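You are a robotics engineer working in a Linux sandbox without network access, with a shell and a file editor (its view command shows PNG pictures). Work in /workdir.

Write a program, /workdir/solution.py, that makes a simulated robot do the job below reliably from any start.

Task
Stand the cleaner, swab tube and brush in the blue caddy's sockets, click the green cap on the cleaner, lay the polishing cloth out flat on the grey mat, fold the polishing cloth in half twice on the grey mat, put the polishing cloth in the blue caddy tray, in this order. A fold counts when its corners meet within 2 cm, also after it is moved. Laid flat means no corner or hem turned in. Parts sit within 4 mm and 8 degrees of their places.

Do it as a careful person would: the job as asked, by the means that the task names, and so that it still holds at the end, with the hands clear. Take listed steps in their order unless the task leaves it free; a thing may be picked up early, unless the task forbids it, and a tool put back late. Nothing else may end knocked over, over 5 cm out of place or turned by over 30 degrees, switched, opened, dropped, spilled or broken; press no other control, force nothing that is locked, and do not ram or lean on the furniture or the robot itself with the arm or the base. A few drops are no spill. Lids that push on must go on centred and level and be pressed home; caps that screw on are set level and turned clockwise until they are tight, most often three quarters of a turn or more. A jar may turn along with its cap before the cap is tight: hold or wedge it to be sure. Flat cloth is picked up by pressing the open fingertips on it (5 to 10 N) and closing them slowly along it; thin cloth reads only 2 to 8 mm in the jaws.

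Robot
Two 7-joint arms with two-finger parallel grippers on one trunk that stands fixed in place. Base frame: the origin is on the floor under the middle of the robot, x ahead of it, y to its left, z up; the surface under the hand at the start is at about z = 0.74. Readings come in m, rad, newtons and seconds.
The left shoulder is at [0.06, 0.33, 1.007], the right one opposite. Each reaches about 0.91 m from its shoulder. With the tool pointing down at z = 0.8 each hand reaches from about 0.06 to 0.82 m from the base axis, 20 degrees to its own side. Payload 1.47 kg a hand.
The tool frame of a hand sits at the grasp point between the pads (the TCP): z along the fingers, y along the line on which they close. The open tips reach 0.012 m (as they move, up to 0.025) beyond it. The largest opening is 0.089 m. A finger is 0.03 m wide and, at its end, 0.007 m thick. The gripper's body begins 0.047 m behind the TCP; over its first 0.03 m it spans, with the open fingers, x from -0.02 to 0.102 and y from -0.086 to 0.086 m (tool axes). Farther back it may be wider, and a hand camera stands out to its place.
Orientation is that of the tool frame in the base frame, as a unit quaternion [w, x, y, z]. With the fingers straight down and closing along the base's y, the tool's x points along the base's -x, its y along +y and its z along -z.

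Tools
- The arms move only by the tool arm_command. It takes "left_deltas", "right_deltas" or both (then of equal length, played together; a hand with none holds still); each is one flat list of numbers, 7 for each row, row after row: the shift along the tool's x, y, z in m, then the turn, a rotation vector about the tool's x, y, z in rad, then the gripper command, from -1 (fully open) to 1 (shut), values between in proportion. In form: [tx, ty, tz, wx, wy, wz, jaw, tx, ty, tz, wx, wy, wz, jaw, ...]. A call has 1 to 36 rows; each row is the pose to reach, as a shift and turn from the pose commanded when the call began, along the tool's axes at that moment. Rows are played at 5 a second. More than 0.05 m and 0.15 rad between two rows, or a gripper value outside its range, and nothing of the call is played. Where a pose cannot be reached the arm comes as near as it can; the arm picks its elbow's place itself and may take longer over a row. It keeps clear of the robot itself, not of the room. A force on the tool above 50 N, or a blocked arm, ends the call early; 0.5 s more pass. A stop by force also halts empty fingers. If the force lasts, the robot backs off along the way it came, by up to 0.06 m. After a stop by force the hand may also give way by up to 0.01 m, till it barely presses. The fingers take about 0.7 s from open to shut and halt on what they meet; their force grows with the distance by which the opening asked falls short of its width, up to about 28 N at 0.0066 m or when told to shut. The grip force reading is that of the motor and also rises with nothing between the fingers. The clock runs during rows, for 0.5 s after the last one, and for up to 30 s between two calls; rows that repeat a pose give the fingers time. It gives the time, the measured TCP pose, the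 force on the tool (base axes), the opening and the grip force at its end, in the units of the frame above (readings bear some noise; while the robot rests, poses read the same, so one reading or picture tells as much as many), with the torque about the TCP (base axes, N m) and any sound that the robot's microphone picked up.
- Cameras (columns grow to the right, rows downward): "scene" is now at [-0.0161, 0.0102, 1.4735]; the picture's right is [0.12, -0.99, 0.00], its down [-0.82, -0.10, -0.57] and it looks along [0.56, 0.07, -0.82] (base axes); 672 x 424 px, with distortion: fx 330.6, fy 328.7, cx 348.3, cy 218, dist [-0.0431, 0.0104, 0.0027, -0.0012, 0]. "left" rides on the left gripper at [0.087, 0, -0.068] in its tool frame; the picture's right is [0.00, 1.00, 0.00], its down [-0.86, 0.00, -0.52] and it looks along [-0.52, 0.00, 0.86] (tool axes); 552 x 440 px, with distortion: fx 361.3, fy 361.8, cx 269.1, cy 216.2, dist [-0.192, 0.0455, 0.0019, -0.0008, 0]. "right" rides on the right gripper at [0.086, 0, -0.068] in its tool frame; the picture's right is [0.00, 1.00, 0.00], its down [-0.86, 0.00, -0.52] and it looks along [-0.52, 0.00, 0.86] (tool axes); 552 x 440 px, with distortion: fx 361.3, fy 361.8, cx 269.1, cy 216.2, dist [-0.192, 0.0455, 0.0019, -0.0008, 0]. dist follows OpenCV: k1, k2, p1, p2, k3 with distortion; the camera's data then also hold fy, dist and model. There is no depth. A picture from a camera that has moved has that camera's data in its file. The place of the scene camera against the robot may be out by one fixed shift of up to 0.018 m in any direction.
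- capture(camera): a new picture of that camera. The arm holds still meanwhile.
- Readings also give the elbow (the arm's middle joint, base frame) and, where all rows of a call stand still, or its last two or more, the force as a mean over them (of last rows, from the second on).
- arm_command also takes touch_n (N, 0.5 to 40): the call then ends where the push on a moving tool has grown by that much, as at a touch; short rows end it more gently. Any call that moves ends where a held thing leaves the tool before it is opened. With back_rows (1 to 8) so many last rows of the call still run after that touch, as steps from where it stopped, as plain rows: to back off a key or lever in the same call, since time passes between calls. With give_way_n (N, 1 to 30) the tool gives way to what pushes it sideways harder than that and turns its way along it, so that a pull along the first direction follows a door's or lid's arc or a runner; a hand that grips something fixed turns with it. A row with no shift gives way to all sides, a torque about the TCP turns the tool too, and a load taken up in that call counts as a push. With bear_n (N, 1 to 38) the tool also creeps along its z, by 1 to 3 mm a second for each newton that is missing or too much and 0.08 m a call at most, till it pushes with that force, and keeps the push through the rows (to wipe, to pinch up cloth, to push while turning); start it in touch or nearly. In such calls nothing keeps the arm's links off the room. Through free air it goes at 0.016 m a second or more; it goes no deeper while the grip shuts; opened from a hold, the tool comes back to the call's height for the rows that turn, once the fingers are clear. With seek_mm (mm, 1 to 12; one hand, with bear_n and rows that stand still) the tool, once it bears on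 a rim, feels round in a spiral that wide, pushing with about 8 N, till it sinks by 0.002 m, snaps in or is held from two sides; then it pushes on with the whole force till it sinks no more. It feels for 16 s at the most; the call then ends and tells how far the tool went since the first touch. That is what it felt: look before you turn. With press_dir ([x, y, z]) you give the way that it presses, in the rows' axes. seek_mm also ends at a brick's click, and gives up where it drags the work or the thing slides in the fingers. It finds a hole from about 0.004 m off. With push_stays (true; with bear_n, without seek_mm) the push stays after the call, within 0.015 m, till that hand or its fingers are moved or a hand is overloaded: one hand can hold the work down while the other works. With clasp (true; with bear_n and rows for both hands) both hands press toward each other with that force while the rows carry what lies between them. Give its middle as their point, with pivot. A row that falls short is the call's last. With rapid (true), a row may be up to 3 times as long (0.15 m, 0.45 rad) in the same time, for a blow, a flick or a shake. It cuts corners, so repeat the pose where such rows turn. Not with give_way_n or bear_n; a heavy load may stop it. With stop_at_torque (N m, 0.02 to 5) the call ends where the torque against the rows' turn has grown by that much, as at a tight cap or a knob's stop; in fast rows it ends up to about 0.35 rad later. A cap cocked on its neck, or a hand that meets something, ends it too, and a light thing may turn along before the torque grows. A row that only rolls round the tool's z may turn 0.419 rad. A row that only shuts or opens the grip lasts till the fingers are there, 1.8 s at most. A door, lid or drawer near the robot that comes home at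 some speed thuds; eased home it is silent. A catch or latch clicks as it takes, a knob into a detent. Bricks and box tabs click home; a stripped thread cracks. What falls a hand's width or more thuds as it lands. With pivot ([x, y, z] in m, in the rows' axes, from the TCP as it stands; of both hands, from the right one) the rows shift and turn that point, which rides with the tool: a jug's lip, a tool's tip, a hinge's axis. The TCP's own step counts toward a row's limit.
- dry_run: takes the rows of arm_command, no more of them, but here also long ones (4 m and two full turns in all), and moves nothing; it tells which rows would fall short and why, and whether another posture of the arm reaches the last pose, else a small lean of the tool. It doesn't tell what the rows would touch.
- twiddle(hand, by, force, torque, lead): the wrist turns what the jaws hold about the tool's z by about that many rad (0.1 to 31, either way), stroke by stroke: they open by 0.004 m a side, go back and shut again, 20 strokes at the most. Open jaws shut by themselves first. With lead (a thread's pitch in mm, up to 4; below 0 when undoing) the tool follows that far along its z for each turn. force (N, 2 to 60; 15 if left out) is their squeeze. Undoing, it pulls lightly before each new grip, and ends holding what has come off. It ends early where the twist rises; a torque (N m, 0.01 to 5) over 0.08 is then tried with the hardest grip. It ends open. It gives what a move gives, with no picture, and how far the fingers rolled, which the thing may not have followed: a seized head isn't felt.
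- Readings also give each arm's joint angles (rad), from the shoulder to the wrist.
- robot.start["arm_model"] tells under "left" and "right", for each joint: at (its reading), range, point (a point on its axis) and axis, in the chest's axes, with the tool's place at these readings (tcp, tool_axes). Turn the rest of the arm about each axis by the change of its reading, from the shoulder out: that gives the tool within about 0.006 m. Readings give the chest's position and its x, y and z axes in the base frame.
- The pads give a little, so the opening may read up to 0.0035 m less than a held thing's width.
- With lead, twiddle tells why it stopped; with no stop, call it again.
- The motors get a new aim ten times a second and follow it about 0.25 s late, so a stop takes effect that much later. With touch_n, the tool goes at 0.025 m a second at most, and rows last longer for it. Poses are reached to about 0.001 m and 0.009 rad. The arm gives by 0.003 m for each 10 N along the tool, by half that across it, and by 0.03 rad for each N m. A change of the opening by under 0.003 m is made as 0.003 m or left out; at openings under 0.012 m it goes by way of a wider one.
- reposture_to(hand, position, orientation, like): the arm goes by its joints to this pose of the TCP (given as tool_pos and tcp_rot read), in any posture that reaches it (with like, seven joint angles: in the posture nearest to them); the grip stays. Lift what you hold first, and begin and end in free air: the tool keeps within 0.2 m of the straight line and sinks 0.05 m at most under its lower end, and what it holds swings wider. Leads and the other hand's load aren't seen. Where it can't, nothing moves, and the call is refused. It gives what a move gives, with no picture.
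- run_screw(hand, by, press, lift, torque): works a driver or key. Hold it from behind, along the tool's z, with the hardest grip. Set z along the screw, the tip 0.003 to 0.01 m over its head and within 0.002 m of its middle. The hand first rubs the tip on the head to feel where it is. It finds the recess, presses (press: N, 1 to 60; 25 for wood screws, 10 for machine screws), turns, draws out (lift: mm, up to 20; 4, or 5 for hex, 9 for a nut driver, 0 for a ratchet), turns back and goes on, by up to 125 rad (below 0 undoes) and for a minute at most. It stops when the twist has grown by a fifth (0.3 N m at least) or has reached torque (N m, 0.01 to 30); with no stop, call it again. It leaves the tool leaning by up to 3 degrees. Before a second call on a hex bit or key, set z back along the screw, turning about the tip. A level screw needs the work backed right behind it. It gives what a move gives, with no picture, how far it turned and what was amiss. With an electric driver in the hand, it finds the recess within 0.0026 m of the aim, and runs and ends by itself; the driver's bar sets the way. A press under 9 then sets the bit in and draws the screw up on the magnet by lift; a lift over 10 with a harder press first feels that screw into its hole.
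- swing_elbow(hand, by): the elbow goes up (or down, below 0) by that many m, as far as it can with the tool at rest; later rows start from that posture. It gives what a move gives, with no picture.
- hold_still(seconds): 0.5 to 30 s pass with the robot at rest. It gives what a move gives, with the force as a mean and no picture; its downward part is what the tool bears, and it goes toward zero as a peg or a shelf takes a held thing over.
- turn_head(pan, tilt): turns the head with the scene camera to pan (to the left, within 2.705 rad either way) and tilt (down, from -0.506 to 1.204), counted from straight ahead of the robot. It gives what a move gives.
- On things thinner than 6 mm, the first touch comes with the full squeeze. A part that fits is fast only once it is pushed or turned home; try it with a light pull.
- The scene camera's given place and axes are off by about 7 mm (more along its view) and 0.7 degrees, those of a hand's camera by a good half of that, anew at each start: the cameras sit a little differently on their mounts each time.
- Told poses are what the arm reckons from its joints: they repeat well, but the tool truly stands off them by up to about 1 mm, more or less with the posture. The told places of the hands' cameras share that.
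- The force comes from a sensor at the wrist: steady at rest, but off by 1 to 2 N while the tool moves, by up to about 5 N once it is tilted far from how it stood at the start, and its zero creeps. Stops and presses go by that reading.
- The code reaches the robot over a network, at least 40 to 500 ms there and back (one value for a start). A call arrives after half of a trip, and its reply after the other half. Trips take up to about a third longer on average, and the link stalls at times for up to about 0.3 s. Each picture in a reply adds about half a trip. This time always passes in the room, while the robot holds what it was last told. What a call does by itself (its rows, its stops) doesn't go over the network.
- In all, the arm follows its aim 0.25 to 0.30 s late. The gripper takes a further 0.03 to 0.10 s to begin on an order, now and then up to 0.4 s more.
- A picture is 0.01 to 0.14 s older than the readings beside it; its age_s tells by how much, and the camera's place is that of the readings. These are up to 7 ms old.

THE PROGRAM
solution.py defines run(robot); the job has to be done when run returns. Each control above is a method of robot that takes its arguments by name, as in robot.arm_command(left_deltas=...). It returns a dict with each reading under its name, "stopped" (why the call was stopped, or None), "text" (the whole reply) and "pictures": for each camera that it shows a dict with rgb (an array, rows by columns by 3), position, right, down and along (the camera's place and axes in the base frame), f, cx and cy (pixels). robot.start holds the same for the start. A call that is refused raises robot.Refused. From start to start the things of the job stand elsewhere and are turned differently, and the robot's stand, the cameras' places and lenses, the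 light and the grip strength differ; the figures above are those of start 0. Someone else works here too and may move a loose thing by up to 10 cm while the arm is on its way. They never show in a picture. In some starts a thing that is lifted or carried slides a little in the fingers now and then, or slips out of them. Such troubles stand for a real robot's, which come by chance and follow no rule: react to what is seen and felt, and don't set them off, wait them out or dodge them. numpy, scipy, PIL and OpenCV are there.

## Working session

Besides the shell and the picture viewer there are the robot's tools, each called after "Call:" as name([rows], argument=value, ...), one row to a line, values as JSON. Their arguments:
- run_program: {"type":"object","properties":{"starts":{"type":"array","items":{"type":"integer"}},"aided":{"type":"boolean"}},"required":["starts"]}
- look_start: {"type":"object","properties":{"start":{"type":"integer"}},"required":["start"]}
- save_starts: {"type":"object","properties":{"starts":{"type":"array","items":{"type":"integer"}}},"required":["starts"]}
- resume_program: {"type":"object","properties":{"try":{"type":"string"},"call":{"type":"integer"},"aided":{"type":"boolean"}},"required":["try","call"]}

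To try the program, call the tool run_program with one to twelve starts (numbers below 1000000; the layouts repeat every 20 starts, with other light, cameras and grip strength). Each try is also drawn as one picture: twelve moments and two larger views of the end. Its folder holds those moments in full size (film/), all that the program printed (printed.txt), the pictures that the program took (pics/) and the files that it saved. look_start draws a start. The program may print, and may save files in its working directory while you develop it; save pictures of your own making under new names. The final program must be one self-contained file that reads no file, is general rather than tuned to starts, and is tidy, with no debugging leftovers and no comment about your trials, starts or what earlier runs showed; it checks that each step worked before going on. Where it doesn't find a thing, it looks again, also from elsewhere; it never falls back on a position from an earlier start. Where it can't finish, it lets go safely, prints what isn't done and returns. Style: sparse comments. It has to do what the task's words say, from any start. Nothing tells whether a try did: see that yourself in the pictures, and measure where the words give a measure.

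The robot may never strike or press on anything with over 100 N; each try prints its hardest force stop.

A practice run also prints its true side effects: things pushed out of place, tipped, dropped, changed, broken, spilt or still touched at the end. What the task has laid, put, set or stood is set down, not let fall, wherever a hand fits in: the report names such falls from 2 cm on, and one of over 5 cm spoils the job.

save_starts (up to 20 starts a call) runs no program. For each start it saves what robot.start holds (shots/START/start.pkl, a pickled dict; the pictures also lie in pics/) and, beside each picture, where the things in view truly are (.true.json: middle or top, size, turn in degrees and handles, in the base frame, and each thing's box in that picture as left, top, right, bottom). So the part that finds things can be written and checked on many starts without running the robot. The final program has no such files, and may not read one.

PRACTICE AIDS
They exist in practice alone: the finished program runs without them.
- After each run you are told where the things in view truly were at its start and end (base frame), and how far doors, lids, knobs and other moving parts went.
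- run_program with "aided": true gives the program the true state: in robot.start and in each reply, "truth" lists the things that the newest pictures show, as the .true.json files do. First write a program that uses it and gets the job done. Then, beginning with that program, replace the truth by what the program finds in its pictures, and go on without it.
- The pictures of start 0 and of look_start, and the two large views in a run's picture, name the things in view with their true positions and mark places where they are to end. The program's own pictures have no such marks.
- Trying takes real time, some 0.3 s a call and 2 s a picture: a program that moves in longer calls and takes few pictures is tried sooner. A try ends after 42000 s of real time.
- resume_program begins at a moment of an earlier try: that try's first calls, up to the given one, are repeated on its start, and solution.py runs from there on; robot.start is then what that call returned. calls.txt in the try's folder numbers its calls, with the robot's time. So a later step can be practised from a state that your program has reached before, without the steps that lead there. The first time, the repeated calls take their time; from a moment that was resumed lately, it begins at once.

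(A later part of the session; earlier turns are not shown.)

```bash
cd /workdir; ls; wc -l src/*
```

```text
__pycache__
build.sh
exp
final.sh
mk.sh
pics
rl.sh
runs
shots
solution.py
src
start0
tc.py
ti.py
tl.py
tmp
tools_k.py
tools_m.py
tools_raw.py
tools_s.py
tools_side.py
tools_v.py
tv.py
  247 src/a_core.py
  110 src/b_mat.py
   73 src/c_caddy.py
  114 src/c_cloth_see.py
  132 src/c_items_see.py
  122 src/d_bench.py
  209 src/d_items.py
  409 src/e_cloth.py
  230 src/e_fold.py
   66 src/z_dev.py
 1712 total
```

```bash
cd /workdir; cat src/e_fold.py
```

```text
OPEN_K = 2
class Folding(Spreading):
    """Each fold lifts the cloth by its middle line, so that both halves hang alike."""

    def corners_in_space(self, outline):
        """The four corners, which may curl up, from this picture and a second one from the side."""
        second = self.view(self.left, outline.centre, np.pi / 2, 0.45, 0.42)
        if not second.corners or np.linalg.norm(second.centre - outline.centre) > 0.01:
            return None
        points = []
        for tip, other in zip(outline.quad(), second.quad()):
            rays = [(o.view.origin, unit(lifted(p, o.z) - o.view.origin)) for o, p in ((outline, tip), (second, other))]
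            across = [np.eye(3) - np.outer(ray, ray) for _, ray in rays]
            points.append(np.linalg.solve(sum(across), sum(a @ origin for a, (origin, _) in zip(across, rays))))
        return np.array(points)

    def fold_once(self, outline):
        """Hang the cloth from the middles of its side hems and lay it down, the fold away from the robot."""
        corners = self.corners_in_space(outline)
        if corners is None:
            return False
        tips = corners[:, :2]; log_loc(self, 'flat', False); log('EST', np.round(1000 * (corners[:, 2] - self.mat.z)))
        a, b = (tips[0] + tips[1]) / 2, (tips[2] + tips[3]) / 2
        across = unit(b - a)
        taken = self.pinch(self.pair_grips(Spot(a + 0.02 * across, perp(tips[1] - tips[0])),
                                           Spot(b - 0.02 * across, perp(tips[2] - tips[3]))))
        if taken:
            self.hoist(WORK_LINE, 0.19)
            self.lay(WORK_LINE, 0.15, 0.04)
            self.where = self.mat.point(-0.03, WORK_LINE)[:2]
        self.release(0.03)
        return taken

    def is_halved(self, outline):
        short, long = outline.size()
        return 0.143 < short < 0.157 and 0.288 < long < 0.3045 and outline.area > 0.96 * short * long

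    def corner_gap(self, outline):
        """How far the corners of the folded stack are seen to lie apart."""
        return np.linalg.norm(np.subtract(*outline.chamfer(outline.quad()[OPEN_K])))

    def is_quartered(self, outline):
        short, long = outline.size()
        return (0.144 < short and long < 0.163 and outline.area > max(0.92 * short * long, 0.0212)
                and self.corner_gap(outline) < 0.0205)

    def middle_line(self, outline):
        """The middle of the halved cloth's fold, the way out across it, and the left hand's yaw for a ridge that way."""
        tips = outline.quad()
        out = unit(perp(tips[0] + tips[1] - tips[2] - tips[3]))
        return (tips[1] + tips[2]) / 2, out, nearest_turn(bearing(out), np.pi, np.pi)

    def raise_ridge(self, outline):
        """At the fold a pinch takes both layers; lifted a little there, they stand up as a ridge."""
        hand, (fold, out, yaw) = self.left, self.middle_line(outline)
        taken = self.pinch({hand: hand.tips_at(lifted(fold - 0.017 * out, self.mat.z), yaw, 0.04)})
        if taken:
            hand.go(*[hand.at(z=self.mat.z + up) for up in (0.07, 0.07, 0.062)], step=0.012)
        self.release()
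        return taken

    def take_ridge(self, outline):
        """Crease the ridge at its open end, so that the layers lie close there, then pinch its middle."""
        hand, tips, (_, out, yaw) = self.left, outline.quad(), self.middle_line(outline)
        end, middle = (tips[0] + tips[3]) / 2 + 0.018 * out, tips.mean(0)

        def poses(xy, gaps, ups):
            return [hand.tips_at(lifted(xy, self.mat.z + up), yaw, gap) for gap, up in np.broadcast(gaps, ups)]
        self.bench.approach({hand: poses(end, 0.08, 0.0)[0]}, 0.015)
        hand.go(*poses(end, 0.08, 0.009), *poses(end, np.r_[np.linspace(0.072, 0, 12), 0, 0], 0.007)); log('PINCH', 'hem', [hand.width])
        hand.go(*poses(end, 0.0, (0.024, 0.024, 0.02)), step=0.012)
        # The fingers stay low and close on their way, or the ridge would fall over.
        hand.go(*poses(end, (0.012, 0.022, 0.03), (0.02, 0.017, 0.014)), *poses(middle, 0.03, 0.014), step=0.015)
        hand.go(*poses(middle, np.r_[np.linspace(0.024, 0, 5), 0, 0], 0.012))
        hand.go(hand.at(z=hand.position[2] + 0.03), step=0.015)
        hand.busy = True; log('PINCH', 'mid', [hand.width])
        return 0.003 < hand.width < 0.008

    def fold_again(self, outline):
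        """Hang the halved cloth from its ridge, lay it down and swing it round, the fold towards the tray."""
        taken = self.take_ridge(outline)
        if taken:
            left, end, radius = 0.05, 0.12, 0.115
            here = self.take_up(self.left.pose[3] - self.mat.angle - np.pi / 2)
            self.carry((*here, 0.165, self.swing), step=0.025)
            self.comb(left, 0.14, 0.04, (end - 0.15, left, 0.02, 0), (end - 0.03, left, 0.014, 0), (end, left, 0.012, 0)); log_loc(self, 'straight')
            arc = [(end - radius * (1 - np.cos(t)), left - radius * np.sin(t), 0.012, -t)
                   for t in np.linspace(0, np.pi / 2, 13)[1:]]
            self.carry(*arc, (end - radius, left - radius - 0.02, 0.008, -np.pi / 2), step=0.02); log_loc(self, 'pivot')
            self.where = self.mat.point(0, -0.02)[:2]; log('PINCH', 'end', [self.left.width])
        self.release(0.03)
        return taken

    def scoop(self, outline, reach):
        """One finger pins the stack this far from its fold while the other turns the fold up against it."""
        hand, tips = self.right, outline.quad()
        fold, out = (tips[0] + tips[1]) / 2, -perp(unit(tips[1] - tips[0]))
        near = outline.ring[np.abs((outline.ring - fold) @ perp(out)) < 0.015]
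        pin = fold + (((near - fold) @ out).max() - reach) * out
        yaw = nearest_turn(bearing(perp(out)), -np.pi, np.pi)

        def pose(gap, lean, height):
            middle = lifted(pin + gap / 2 * np.cos(lean) * out, height - gap / 2 * np.sin(lean))
            return hand.tips_at(middle, yaw, gap, -lean * out, 0.645)
        wide, lean = 0.028, 0.17
        self.bench.approach({hand: pose(wide, lean, self.mat.z + lean * wide / 2)}, 0.012)
        hand.grip([wide] * 7, bear_n=8)
        low = hand.tips[2] + lean * wide / 2 - 0.002
        # Pushed alone, the layers would buckle apart; the roll lifts the fold instead.
        gaps = (0.023, 0.018, 0.018, 0.015, 0.015, 0.011, 0.007, 0.0035, 0, 0, 0)
        leans = (lean, 0.12, 0, -0.12, -0.24, -0.24, -0.2, -0.1, 0, 0, 0)
        hand.go(*[pose(gap, lean, low) for gap, lean in zip(gaps, leans)]); log('PINCH', 'shut', [hand.width])
        hand.go(hand.at(z=self.mat.z + 0.055), step=0.015)
        hand.busy = True; log('PINCH', 'scoop', [hand.width]); log_loc(self, 'scoop', 'right')
        self.take_up(yaw - self.mat.angle + np.pi)
        return hand.width > 0.0028

    def stow(self, outline, reach):
        """Draw the stack by its fold over the caddy's wall into the tray."""
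        taken = self.scoop(outline, reach)
        if taken:
            ahead, left = self.mat.local(self.caddy.tray)
            self.carry((ahead, left + 0.16, 0.075, 0), (ahead, left + 0.06, 0.075, 0), (ahead, left, 0.045, 0),
                       (ahead, left - 0.063, 0.014, 0), step=0.025)
            self.where = self.caddy.tray; log('PINCH', 'in', [self.right.width]); log_loc(self, 'in', 'right')
        self.release(0.034)
        return taken

    def realign(self, outline):
        """Stroke a top layer that has slipped towards the fold back to the corner of the stack."""
        hand = self.right
        slipped, corner = sorted(outline.chamfer(outline.quad()[OPEN_K]), key=lambda xy: xy @ self.mat.left)
        start = slipped + 0.03 * unit(outline.centre - corner)
        first, last = (hand.tips_at(lifted(xy, self.mat.z + 0.01), self.tray_yaw(start), 0.0, limit=0.645)
                       for xy in (start, start + corner - slipped))
        self.bench.approach({hand: first}, 0.006)
        hand.grip([0.0] * 10, bear_n=4)
        low = hand.position[2] + 0.0006
        hand.go(hand.at(first, z=low), hand.at(last, z=low), hand.at(last, z=low), step=0.004); log('PINCH', 'stroke', hand.read('force'), hand.tips[2])
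        hand.go(hand.at(z=low + 0.008), *[hand.at(z=low + up, gap=0.015) for up in (0.01, 0.01, 0.04)])

    def tray_yaw(self, xy):
        """Over the tray the camera has to face the robot, away from what stands in the sockets."""
        return min(self.caddy.angle, self.right.easy_yaw(xy) + WRIST_TRAVEL)

    def in_tray(self, outline):
        return np.abs(self.caddy.local(outline.ring) - self.caddy.local(self.caddy.tray)).max() < Caddy.TRAY / 2 + 0.002

    def fetch(self, outline, inset):
        """Bring the cloth back from the tray to the mat, by the end of its first fold."""
        hand = self.right
        xy = self.caddy.point(*np.clip(self.caddy.local(outline.quad()[3]) + (inset, -0.035), (-0.08, -0.05), (0.025, 0.05)))
        if self.pinch({hand: hand.tips_at(lifted(xy, self.mat.z + FLOOR_HEIGHT), self.tray_yaw(xy), PINCH_GAP)}):
            here = self.take_up(0.0)
            self.carry((*here, 0.04, 0), (-0.05, here[1] + 0.04, 0.33, 0), (-0.05, -0.1, 0.33, 0), (-0.05, 0.07, 0.02, 0), step=0.03)
            self.where = self.mat.point(-0.05, -0.02)[:2]
        self.release()

    def unfold(self, outline):
        """Open the second fold of a spoilt stack, by hanging it from the ends of the first."""
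        head = edge_spot(outline, outline.quad()[3], 1, 0.035) if outline.area < 0.03 else None
        for inset in (0.03, 0.045, 0.022, 0.06, 0.03):
            if self.caddy.covers(outline.centre):
                self.fetch(outline, inset)
                outline = self.look(); log_spread(self, outline, [])
                head = tip_spot(outline, outline.farthest(self.caddy.centre))
        if head:
            self.open_up(self.grips({self.left: head}))

    def fold_twice(self, outline):
        """From flat to folded twice. Returns the outline that this leaves, and whether it is right."""
        for action, check in ((self.fold_once, self.is_halved), (self.raise_ridge, None),
                              (self.fold_again, self.is_quartered)):
            done = action(outline)
            outline = self.look()
            log_fold(self, action.__name__, outline)
            if not done or check and not check(outline):
                return outline, False
        return outline, True

    def put_away(self, outline):
        """From folded twice to the tray. Returns the outline that this leaves, and whether it is right."""
        for reach in (0.02, 0.022, 0.024, 0.026):
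            taken = self.stow(outline, reach)
            outline = self.look()
            log_fold(self, 'stow', outline)
            if taken or not self.is_quartered(outline):
                break
        for _ in range(2):
            if self.in_tray(outline) and 0.0205 <= self.corner_gap(outline) < 0.06:
                self.realign(outline)
                outline = self.look(); log_fold(self, 'stow', outline)
        return outline, self.is_quartered(outline) and self.in_tray(outline)


# ---------------------------------------------------------------- the job

def do_job(bench, todo):
    bench.survey()
    packing = Packing(bench)
    packing.find_caddy()
    for item in Packing.ORDER:
        packing.place(item)
        todo.pop(0)
    cloth = Folding(bench, packing.find_caddy())
    while todo:
        outline, good = cloth.fold_twice(cloth.spread())
        if good:
            cloth.caddy = packing.find_caddy()
            outline, good = cloth.put_away(outline)
        if good:
            todo.clear()
        else:
            log('ACT redo')
            if not REDO: break  # DEV
            cloth.unfold(outline)


def run(robot):
    bench = Bench(robot)
    todo = [f"stand the {item.name} in its socket" for item in Packing.ORDER[:3]]
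    todo += ["click the cap on the cleaner", "lay the cloth flat, fold it twice and put it in the tray"]
    try:
        do_job(bench, todo)
    except (Unfinished, robot.Refused) as trouble:
        print(f"Stopped, because {trouble}. Not done: {'; '.join(todo)}.")
    if bench.mat:
        bench.withdraw()
```

```bash
cd /workdir; cat src/e_cloth.py
```

```text
# ---------------------------------------------------------------- handling the cloth

PINCH_GAP = 0.036
WRIST_TRAVEL = 2.85
WORK_LINE = 0.015


class Spot:
    """Where to pinch, and the direction of the ridge that the pinch raises."""

    def __init__(self, xy, ridge):
        self.xy, self.ridge = np.asarray(xy, float), unit(np.asarray(ridge, float))


def edge_spot(outline, tip, way, distance):
    """On the outline this far from tip, counter-clockwise for way 1, with the ridge across the edge."""
    index = np.argmin(np.linalg.norm(outline.ring - tip, axis=1)) + way * int(1000 * distance)
    before, here, after = outline.ring[(index + np.array([-15, 0, 15])) % len(outline.ring)]
    inward = perp(unit(after - before))
    return Spot(here + 0.017 * inward, inward)


def corner_spot(outline, tip, along, way):
    """Next to a corner, with the ridge along the hem that leaves it this way if there is room for that."""
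    xy = tip + 0.019 * along + 0.04 * way * perp(along)
    if outline.depth(xy + 0.018 * way * perp(along)) > 0.008:
        return Spot(xy, along)
    return edge_spot(outline, tip, way, 0.05)


def tip_spot(outline, tip):
    inward = unit(outline.ring[np.linalg.norm(outline.ring - tip, axis=1) < 0.06].mean(0) - tip)
    return Spot(tip + 0.032 * inward, inward)


class Cloth:
    """The moves that the hands make with the cloth.

    Held cloth is carried through stations (ahead, left, up, swing) in the mat's frame: the place of
    the middle between the fingertips, and how far the held line is turned from lying across the mat.
    """

    def __init__(self, bench, caddy):
        self.bench, self.mat, self.caddy = bench, bench.mat, caddy
        self.left, self.right = bench.hands
        self.where = self.mat.point(0, 0.2)[:2]
        self.yaws, self.span, self.swing = {}, 0.0, 0.0
        self.rounds = iter(range(60))

    def view(self, hand, where, turn=0.0, slant=0.12, height=0.46):
        aim = lifted(where, self.mat.z)
        yaw = nearest_turn(self.mat.angle + np.pi + turn, hand.easy_yaw(aim))
        self.bench.alone(hand, hand.leaned(hand.viewpoint(aim, height, yaw, slant)))
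        return Outline(hand.look(), where, self.mat.z + 0.001)

    def look(self, hand=None):
        for _ in range(3):
            where = self.where
            outline = self.view(hand or (self.left if self.mat.local(where)[1] > -0.15 else self.right), where)
            if not outline.corners:
                raise Unfinished("the cloth is not in sight")
            self.where = outline.centre
            if np.abs(self.where - where).max() < 0.06 and not outline.is_cut():
                break
        return outline

    def is_clear(self, xy, yaw):
        """Whether a hand down on the table keeps off the wall, the caddy and what stands in it."""
        body = xy + np.array([[0, 0.06], [0, -0.06], [-0.04, 0], [-0.08, 0]]) @ [heading(yaw), perp(heading(yaw))]
        tall = np.array([self.caddy.socket(item) for item in Packing.ORDER])
        return (self.mat.local(xy)[0] < 0.22 and not self.caddy.covers(xy, 0.035)
                and np.linalg.norm(body[:, None] - tall, axis=-1).min() > 0.052)

    def yaws_for(self, routes):
        """Starting yaws that suit the wrists and keep the hands clear, or None.

        A hand's route is a list of places, each with a yaw that is good up to half turns.
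        """
        def options(hand):
            route = routes[hand]
            for turn in np.pi * np.arange(-3, 4):
                strain = max(abs(yaw + turn - hand.easy_yaw(xy)) for xy, yaw in route)
                if strain < WRIST_TRAVEL and all(self.is_clear(xy, yaw + turn) for xy, yaw in route):
                    yield strain, np.r_[route[0][0], self.mat.z, route[0][1] + turn]
        choices = []
        for choice in itertools.product(*map(options, routes)):
            strains, poses = zip(*choice)
            pair = poses + tuple(hand.pose for hand in self.bench.hands if hand.busy)
            apart = hands_gap(*pair) if len(pair) > 1 else 1.0
            if apart > 0.14:
                choices.append((sum(strains) - 17 * apart, [pose[3] for pose in poses]))
        return dict(zip(routes, min(choices)[1])) if choices else None

    def grips(self, spots, ends=None, swing=0.0, gap=PINCH_GAP):
        """Poses on the spots from which the hands can go through their ends, turned back by swing, or None."""
        yaws = self.yaws_for({hand: [(spot.xy, bearing(spot.ridge))] + [
            (self.mat.point(*end)[:2], bearing(spot.ridge) - swing) for end in (ends[hand] if ends else ())]
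            for hand, spot in spots.items()})
        return yaws and {hand: hand.tips_at(lifted(spot.xy, self.mat.z), yaws[hand], gap, limit=0.645)
                         for hand, spot in spots.items()}

    def pair_grips(self, a, b):
        """Poses on two spots, each for the hand that suits it, or None."""
        ends = {hand: [(ahead, WORK_LINE + 0.125 * hand.side) for ahead in (self.bench.edge - 0.04, 0.07)]
                for hand in self.bench.hands}
        choices = []
        for left, right in ((a, b), (b, a)):
            swing = nearest_turn(bearing(left.xy - right.xy) - bearing(self.mat.left), 0.0)
            poses = self.grips({self.left: left, self.right: right}, ends, swing)
            if poses and abs(swing) < 1.9:
                choices.append((abs(swing) + 6 * max(np.linalg.norm(p[4:6]) for p in poses.values()), poses))
        return min(choices, key=lambda choice: choice[0])[1] if choices else None

    def pinch(self, poses):
        """Press the open fingertips on the cloth, close them slowly and lift a little."""
        if not poses or self.bench.approach(poses, 0.008):
            log('STOP', 'pinch', bool(poses))
            return False
        hands, closing = list(poses), [1] * 7 + [0.83, 0.67, 0.5, 0.33, 0.17, 0, 0, 0]
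        for attempt in range(3):
            if attempt:
                poses = {h: h.at(p, xy=p[:2] + 0.007 * unit(self.where - p[:2]), gap=0.05) for h, p in poses.items()}
                self.bench.move({h: [h.at(z=p[2] + 0.015), h.at(p, z=p[2] + 0.015), h.at(p, z=p[2] + 0.006)]
                                 for h, p in poses.items()})
            self.bench.move({h: [h.at(gap=p[6] * t) for t in closing] for h, p in poses.items()}, bear_n=8)
            poses = {h: p for h, p in poses.items() if h.width < HOLDING}
            if not poses:
                break
        self.bench.move({h: [h.at(z=h.position[2] + (0.01 if poses else 0.03))] for h in hands}, step=0.015)
        for hand in hands:
            hand.busy = True
        log('PINCH', attempt, [h.width for h in hands])
        return self.holds()

    def holds(self):
        return all(hand.width > HOLDING for hand in self.bench.hands if hand.busy)

    def take_up(self, swing=None):
        """Begin to carry what is pinched."""
        hands = [hand for hand in self.bench.hands if hand.busy]
        line = hands[0].tips[:2] - hands[-1].tips[:2]
        self.span = np.linalg.norm(line)
        self.swing = nearest_turn(bearing(line) - bearing(self.mat.left), 0.0) if swing is None else swing
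        self.yaws = {hand: hand.pose[3] - self.swing for hand in hands}
        return self.mat.local((hands[0].tips + hands[-1].tips) / 2)

    def carry(self, *stations, step=0.04, **options):
        def pose(hand, ahead, left, up, swing):
            aside = hand.side * self.span / 2 * perp(heading(self.mat.angle + swing))
            return hand.tips_at(self.mat.point(ahead, left, up) + lifted(aside, 0), self.yaws[hand] + swing, 0.0)
        stop = self.bench.move({h: [pose(h, *s) for s in stations] for h in self.yaws}, step=step, **options)
        if stop and not options:
            log('STOP', stop)
            self.bench.move({h: [pose(h, *stations[-1])] for h in self.yaws}, step=step)

    def hoist(self, left, up):
        """Lift the cloth with both hands until it hangs across the mat, and pull it taut."""
        start, end = np.r_[self.take_up(), 0.03, self.swing], np.array([-0.1, left, up, 0.0])
        self.span = min(self.span - 0.012, 0.26)
        self.carry(*[np.r_[start + (end - start) * t] + [0, 0, 0.25 * up * np.sin(np.pi * t), 0]
                     for t in (0.2, 0.4, 0.6, 0.8, 1)])
        self.span = 0.42
        self.carry(end, step=0.008, touch_n=2.2)
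        self.span = np.linalg.norm(self.left.tips - self.right.tips) - 0.007
        log('SPAN', self.span, self.left.width, self.right.width)

    def comb(self, left, hang, up, *onwards):
        """Hang the cloth in front of the table and draw it up over the edge, which straightens its hem."""
        edge = self.bench.edge
        self.carry((edge - 0.042, left, hang + 0.04, 0), (edge - 0.042, left, up, 0))
        self.carry((edge + 0.018, left, 0.87 * up, 0), *onwards, step=0.025)

    def lay(self, left, hang, end):
        self.comb(left, hang, 0.55 * hang, (end - 0.15, left, 0.2 * hang, 0), (end - 0.03, left, 0.013, 0), (end, left, 0.004, 0))

    def release(self, gap=0.04):
        hands = [hand for hand in self.bench.hands if hand.busy]
        if hands:
            self.bench.move({h: [h.at(gap=gap * t) for t in (0.25, 0.5, 0.75, 1, 1)]
                             + [h.at(gap=gap, z=h.position[2] + 0.02)] for h in hands})
        for hand in hands:
            hand.busy = False

    def plough(self, strokes):
        """Turn flaps out: one finger pins the cloth behind the flap while the other opens against it.

        A stroke is the flap's edge, the direction and the flap's length.
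        """
        def pose(hand, gap, up, glide=0.0):
            edge, way, _ = strokes[hand]
            middle = lifted(edge + (gap / 2 - 0.026 + glide) * way, self.mat.z + up + 0.015 * gap)
            return hand.tips_at(middle, yaws[hand], gap, 0.03 * way, 0.645)
        yaws = self.yaws_for({hand: [(edge + run * way, bearing(perp(way))) for run in (-0.02, 2 * length - 0.03)]
                              for hand, (edge, way, length) in strokes.items()})
        if not yaws or self.bench.approach({h: pose(h, 0.012, 0) for h in strokes}, 0.006):
            log('STOP', 'plough', yaws)
            return
        self.bench.move({h: [h.pose] * 8 for h in strokes}, bear_n=4)
        low = {h: h.position[2] - pose(h, 0.012, 0)[2] - 0.0012 for h in strokes}; log('LOW', low.values())
        self.bench.move({h: [pose(h, gap, low[h]) for gap in np.r_[0.012, np.linspace(0.012, OPEN, 22), OPEN]] for h in strokes})
        self.bench.move({h: [pose(h, OPEN, low[h] + 0.003), *[pose(h, OPEN, low[h] + up, max(0.025, 2 * length - 0.06))
                                                              for up in (0.003, 0.03)]]
                         for h, (_, _, length) in strokes.items()}, step=0.012)

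    def press(self, lines, drop=0.0, waits=0):
        """Slide each hand's shut fingers along its line, down from this height, and wait at its end."""
        def pose(hand, k, up, gap=0.0):
            return hand.tips_at(lifted(lines[hand][k], self.mat.z + up), yaws[hand], gap, limit=0.645)
        for turn in (np.pi / 2, 0.0):
            yaws = self.yaws_for({hand: [(xy, self.mat.angle + turn) for xy in line] for hand, line in lines.items()})
            if yaws:
                break
        if not yaws or self.bench.approach({h: pose(h, 0, drop) for h in lines}, 0.008):
            log('STOP', 'press', yaws)
            return
        self.bench.move({h: [*[pose(h, 0, drop + up) for up in (0.003, 0, 0)], pose(h, 1, 0)] for h in lines}, step=0.01)
        for _ in range(waits):
            self.bench.call("hold_still", seconds=30)
        self.bench.move({h: [pose(h, 1, 0.006), *[pose(h, 1, up, 0.02) for up in (0.008, 0.008, 0.04)]] for h in lines})


class Spreading(Cloth):
    """From a heap to a flat square."""

    def draw_out(self, grip):
        """Hang the cloth from one spot and lay it out at full length. The left hand keeps hold."""
        if not self.pinch(grip):
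            return False
        self.take_up(self.left.pose[3] - nearest_turn(self.mat.angle, self.left.easy_yaw(self.mat.centre), np.pi))
        here = self.mat.local(self.left.tips)
        self.carry((*here, 0.3, self.swing), (-0.03, -0.12, 0.43, 0), (-0.03, -0.12, 0.43, 0))
        self.carry((-0.03, -0.12, 0.4, 0), (-0.03, -0.07, 0.365, 0), (-0.03, 0.26, 0.03, 0), (-0.03, 0.29, 0.015, 0), step=0.025)
        self.where = self.mat.point(-0.03, 0.05)[:2]
        return self.holds()

    def head_grips(self, outline, by_corner):
        """Poses in which the left hand can take the cloth by an end, the likeliest first."""
        corners = [c for c in outline.corners if c.square and min(c.lengths) > 0.07 and by_corner]
        spots = [corner_spot(outline, c.tip, c.edges[0], 1) for c in sorted(corners, key=lambda c: -min(c.lengths))]
        tips = sorted(outline.ring[::10], key=lambda tip: -np.linalg.norm(tip - outline.centre))
        grips = [self.grips({self.left: spot}) for spot in spots + [tip_spot(outline, tip) for tip in tips]]
        return [grip for grip in grips if grip and np.linalg.norm(grip[self.left][4:6]) < 0.1]

    def tail_spot(self, outline, head):
        """A point on the edge some way from the end opposite head, well off the line between the two."""
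        tail = outline.farthest(head)
        corner = outline.corner_near(tail, 0.02)
        options = [edge_spot(outline, tail, 1 - 2 * k, distance) for k in (0, 1)
                   for distance in np.arange(0.06, max(corner.lengths[k] - 0.02 if corner else 0, 0.125), 0.01)]
        options = [spot for spot in options if np.linalg.norm(spot.xy - head) > 0.2]
        return max(options, default=tip_spot(outline, tail),
                   key=lambda s: abs((s.xy - head) @ perp(unit(tail - head))) + 0.25 * np.linalg.norm(s.xy - tail))

    def open_up(self, grip):
        """Lay the cloth so that its lowest corners come out."""
        if self.draw_out(grip):
            outline = self.view(self.right, self.mat.point(-0.02, 0.0)[:2]); log('SEE tail')
            ends = {self.right: [(ahead, -0.09) for ahead in (self.bench.edge - 0.04, 0.1)]}
            if outline.corners and self.pinch(self.grips({self.right: self.tail_spot(outline, self.left.tips[:2])}, ends)):
                self.hoist(0.04, 0.33)
                self.lay(0.04, 0.26, 0.1)
                self.where = self.mat.point(0.0, 0.04)[:2]
        self.release()

    def lay_by_edge(self, grips):
        """Hang the cloth from two spots on one hem and lay it on the mat. Returns whether they were taken."""
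        taken = self.pinch(grips)
        if taken:
            self.hoist(WORK_LINE, 0.31)
            self.lay(WORK_LINE, 0.27, 0.068)
            self.where = self.mat.point(-0.03, WORK_LINE)[:2]
        self.release()
        return taken

    def edge_grips(self, outline):
        """Poses in which both hands can take a hem, the likeliest first."""
        pairs = []
        for a, b in sorted(outline.hems(), key=self.hem_cost):
            along = unit(b.tip - a.tip)
            pairs.append((corner_spot(outline, a.tip, along, 1), corner_spot(outline, b.tip, -along, -1)))
        edges = [(c, k) for c in outline.corners for k in (0, 1)
                 if 70 < c.angle < 115 and c.blunt < 0.02 and c.lengths[k] > 0.2]
        for corner, k in sorted(edges, key=lambda e: -min(e[0].lengths[e[1]], 0.27) + 3 * e[0].blunt):
            along, way = unit(corner.ends[k] - corner.tip), 1 - 2 * k
            pairs.append((corner_spot(outline, corner.tip, along, way),
                          edge_spot(outline, corner.tip, way, min(corner.lengths[k] - 0.015, 0.25))))
        (short, long), (right, _, _, left) = outline.size(), outline.quad()
        if outline.area < 0.045:
            pairs = []
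        # Of a doubled cloth the pinches take the top layer alone, and that opens it.
        if 0.135 < short < 0.205 and outline.area > 0.8 * short * long and np.linalg.norm(right - left) > 0.19:
            along = unit(right - left)
            pairs.insert(0, (corner_spot(outline, left, along, 1), corner_spot(outline, right, -along, -1)))
        return [grips for grips in itertools.starmap(self.pair_grips, pairs) if grips]

    def hem_cost(self, hem):
        a, b = hem
        far = max(min(np.linalg.norm(c.tip - h.shoulder[:2]) for h in self.bench.hands) for c in hem)
        return (1 - abs(self.mat.left @ unit(a.tip - b.tip)) + 60 * max(a.blunt, b.blunt)
                + (perp(b.tip - a.tip) @ self.mat.ahead < -0.2) + 20 * max(far - 0.7, 0) + (abs(a.angle - 90) + abs(b.angle - 90)) / 100)

    def turned_in(self, outline, hem):
        """Where the two corners opposite this hem should be, for those that are not there."""
        a, b = hem
        inward = perp(unit(b.tip - a.tip))
        missing = []
        for corner, k in ((a, 1), (b, 0)):
            side = unit(corner.ends[k] - corner.tip) if corner.lengths[k] > 0.12 else inward
            place = corner.tip + (CLOTH_SIDE - 0.005) * unit(side if side @ inward > 0.95 else inward)
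            found = outline.corner_near(place, 0.035)
            if not (found and found.angle < 108 and found.blunt < 0.008
                    and np.linalg.norm(found.tip - corner.tip) > CLOTH_SIDE - 0.024):
                missing.append(place)
        return missing

    def turn_out(self, outline, hem, missing):
        a, b = sorted((hem[0].tip, hem[1].tip), key=lambda tip: -tip @ self.mat.left)
        inward = perp(unit(hem[1].tip - hem[0].tip))

        def stroke(place, way):
            length = 0.001 * next((k for k in range(90) if outline.depth(place - 0.001 * k * way) > 0), 90)
            flap = min(length, 0.046) if len(missing) == 2 else length
            return place - (length + flap) * way, way, flap
        if len(missing) == 1:
            place, = missing
            hand = self.left if self.mat.local(place)[1] > 0 else self.right
            self.plough({hand: stroke(place, unit(place - (a + b) / 2 - CLOTH_SIDE / 2 * inward))})
            return
        log('LIP')
        self.plough({hand: stroke(tip + 0.035 * hand.side * unit(b - a) + 0.293 * inward, inward)
                     for hand, tip in zip(self.bench.hands, (a, b))})

    def corner_lines(self, outline, insets):
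        """Lines for both hands along the diagonals, at the far and at the near corners."""
        tips = outline.quad()
        return [{hand: [tips[k] + inset * unit(outline.centre - tips[k]) for inset in insets]
                 for hand, k in zip(self.bench.hands, pair)} for pair in ((2, 1), (3, 0))]

    def smooth(self, outline):
        """Draw the wrinkles out along the near and the far hem."""
        for lines in self.corner_lines(outline, (0.045, 0.022))[::-1]:
            self.press(lines)

    def uncurl(self, outline):
        """Hold the corners down until they stay down."""
        for lines, waits in zip(self.corner_lines(outline, (0.024, 0.008)), (1, 2)):
            self.press(lines, 0.025, waits)

    def shift(self, outline):
        """Slide the cloth to the middle of the mat, and square to it."""
        tips = self.mat.local(outline.quad())
        middle, side = tips.mean(0), unit(tips[2] + tips[3] - tips[0] - tips[1])
        lead = np.clip(-4 * middle[0], -0.08, 0.08)
        self.press({hand: (self.mat.point(*middle + 0.125 * hand.side * side - lead * perp(side))[:2],
                           self.mat.point(lead, WORK_LINE + 0.127 * hand.side)[:2]) for hand in self.bench.hands})
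        self.where = self.mat.centre

    def is_square(self, outline):
        tips = outline.quad()
        corners = [outline.corner_near(tip, 0.012) for tip in tips]
        return (all(c and c.angle < 108 and c.blunt < 0.008 for c in corners)
                and np.linalg.norm(tips - np.roll(tips, 1, 0), axis=1).min() > CLOTH_SIDE - 0.02)

    def spread(self):
        wiped = smoothed = shifted = uncurled = failed = opened = 0
        laid_from = 0.0
        for _ in self.rounds:
            outline = self.look()
            grips = self.edge_grips(outline)
            log_spread(self, outline, grips)
            share = outline.area / CLOTH_SIDE ** 2
            flat = self.is_square(outline) and share > (0.92 if smoothed else 0.935)
            overhang = np.abs(self.mat.local(outline.ring)).max() - MAT_SIDE / 2
            placed = overhang < (0.015 if shifted else 0.003)
            if flat and placed and uncurled:
                return outline
            if over_budget(): break  # DEV
            hem = min(outline.hems(), key=lambda h: len(self.turned_in(outline, h)) + 0.1 * self.hem_cost(h), default=None)
            nearly = hem and share > 0.72
            missing = self.turned_in(outline, hem) if nearly else []
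            if flat and not placed and shifted < 3:
                shifted += 1; log('ACT shift')
                self.shift(outline)
            elif not uncurled and (flat or smoothed and nearly and not missing):
                uncurled += 1; log('ACT uncurl')
                self.uncurl(outline)
            elif missing and wiped < 2:
                wiped += 1; log('ACT wipe', missing)
                self.turn_out(outline, hem, missing)
            elif nearly and not missing and not smoothed:
                smoothed += 1; log('ACT smooth')
                self.smooth(outline)
            elif grips and failed < 2 and (nearly or outline.area > laid_from + 0.004):
                log('ACT hem', failed)
                if self.lay_by_edge(grips[failed % len(grips)]):
                    wiped = smoothed = shifted = uncurled = failed = 0
                    laid_from = outline.area
                else:
                    failed += 1
            else:
                wiped = smoothed = shifted = uncurled = failed = laid_from = 0; log('ACT open')
                opened += 1
                heads = self.head_grips(outline, opened % 3 > 0)
                if not heads:
                    break
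                self.open_up(heads[0])
        raise Unfinished("the cloth is not laid flat")
```

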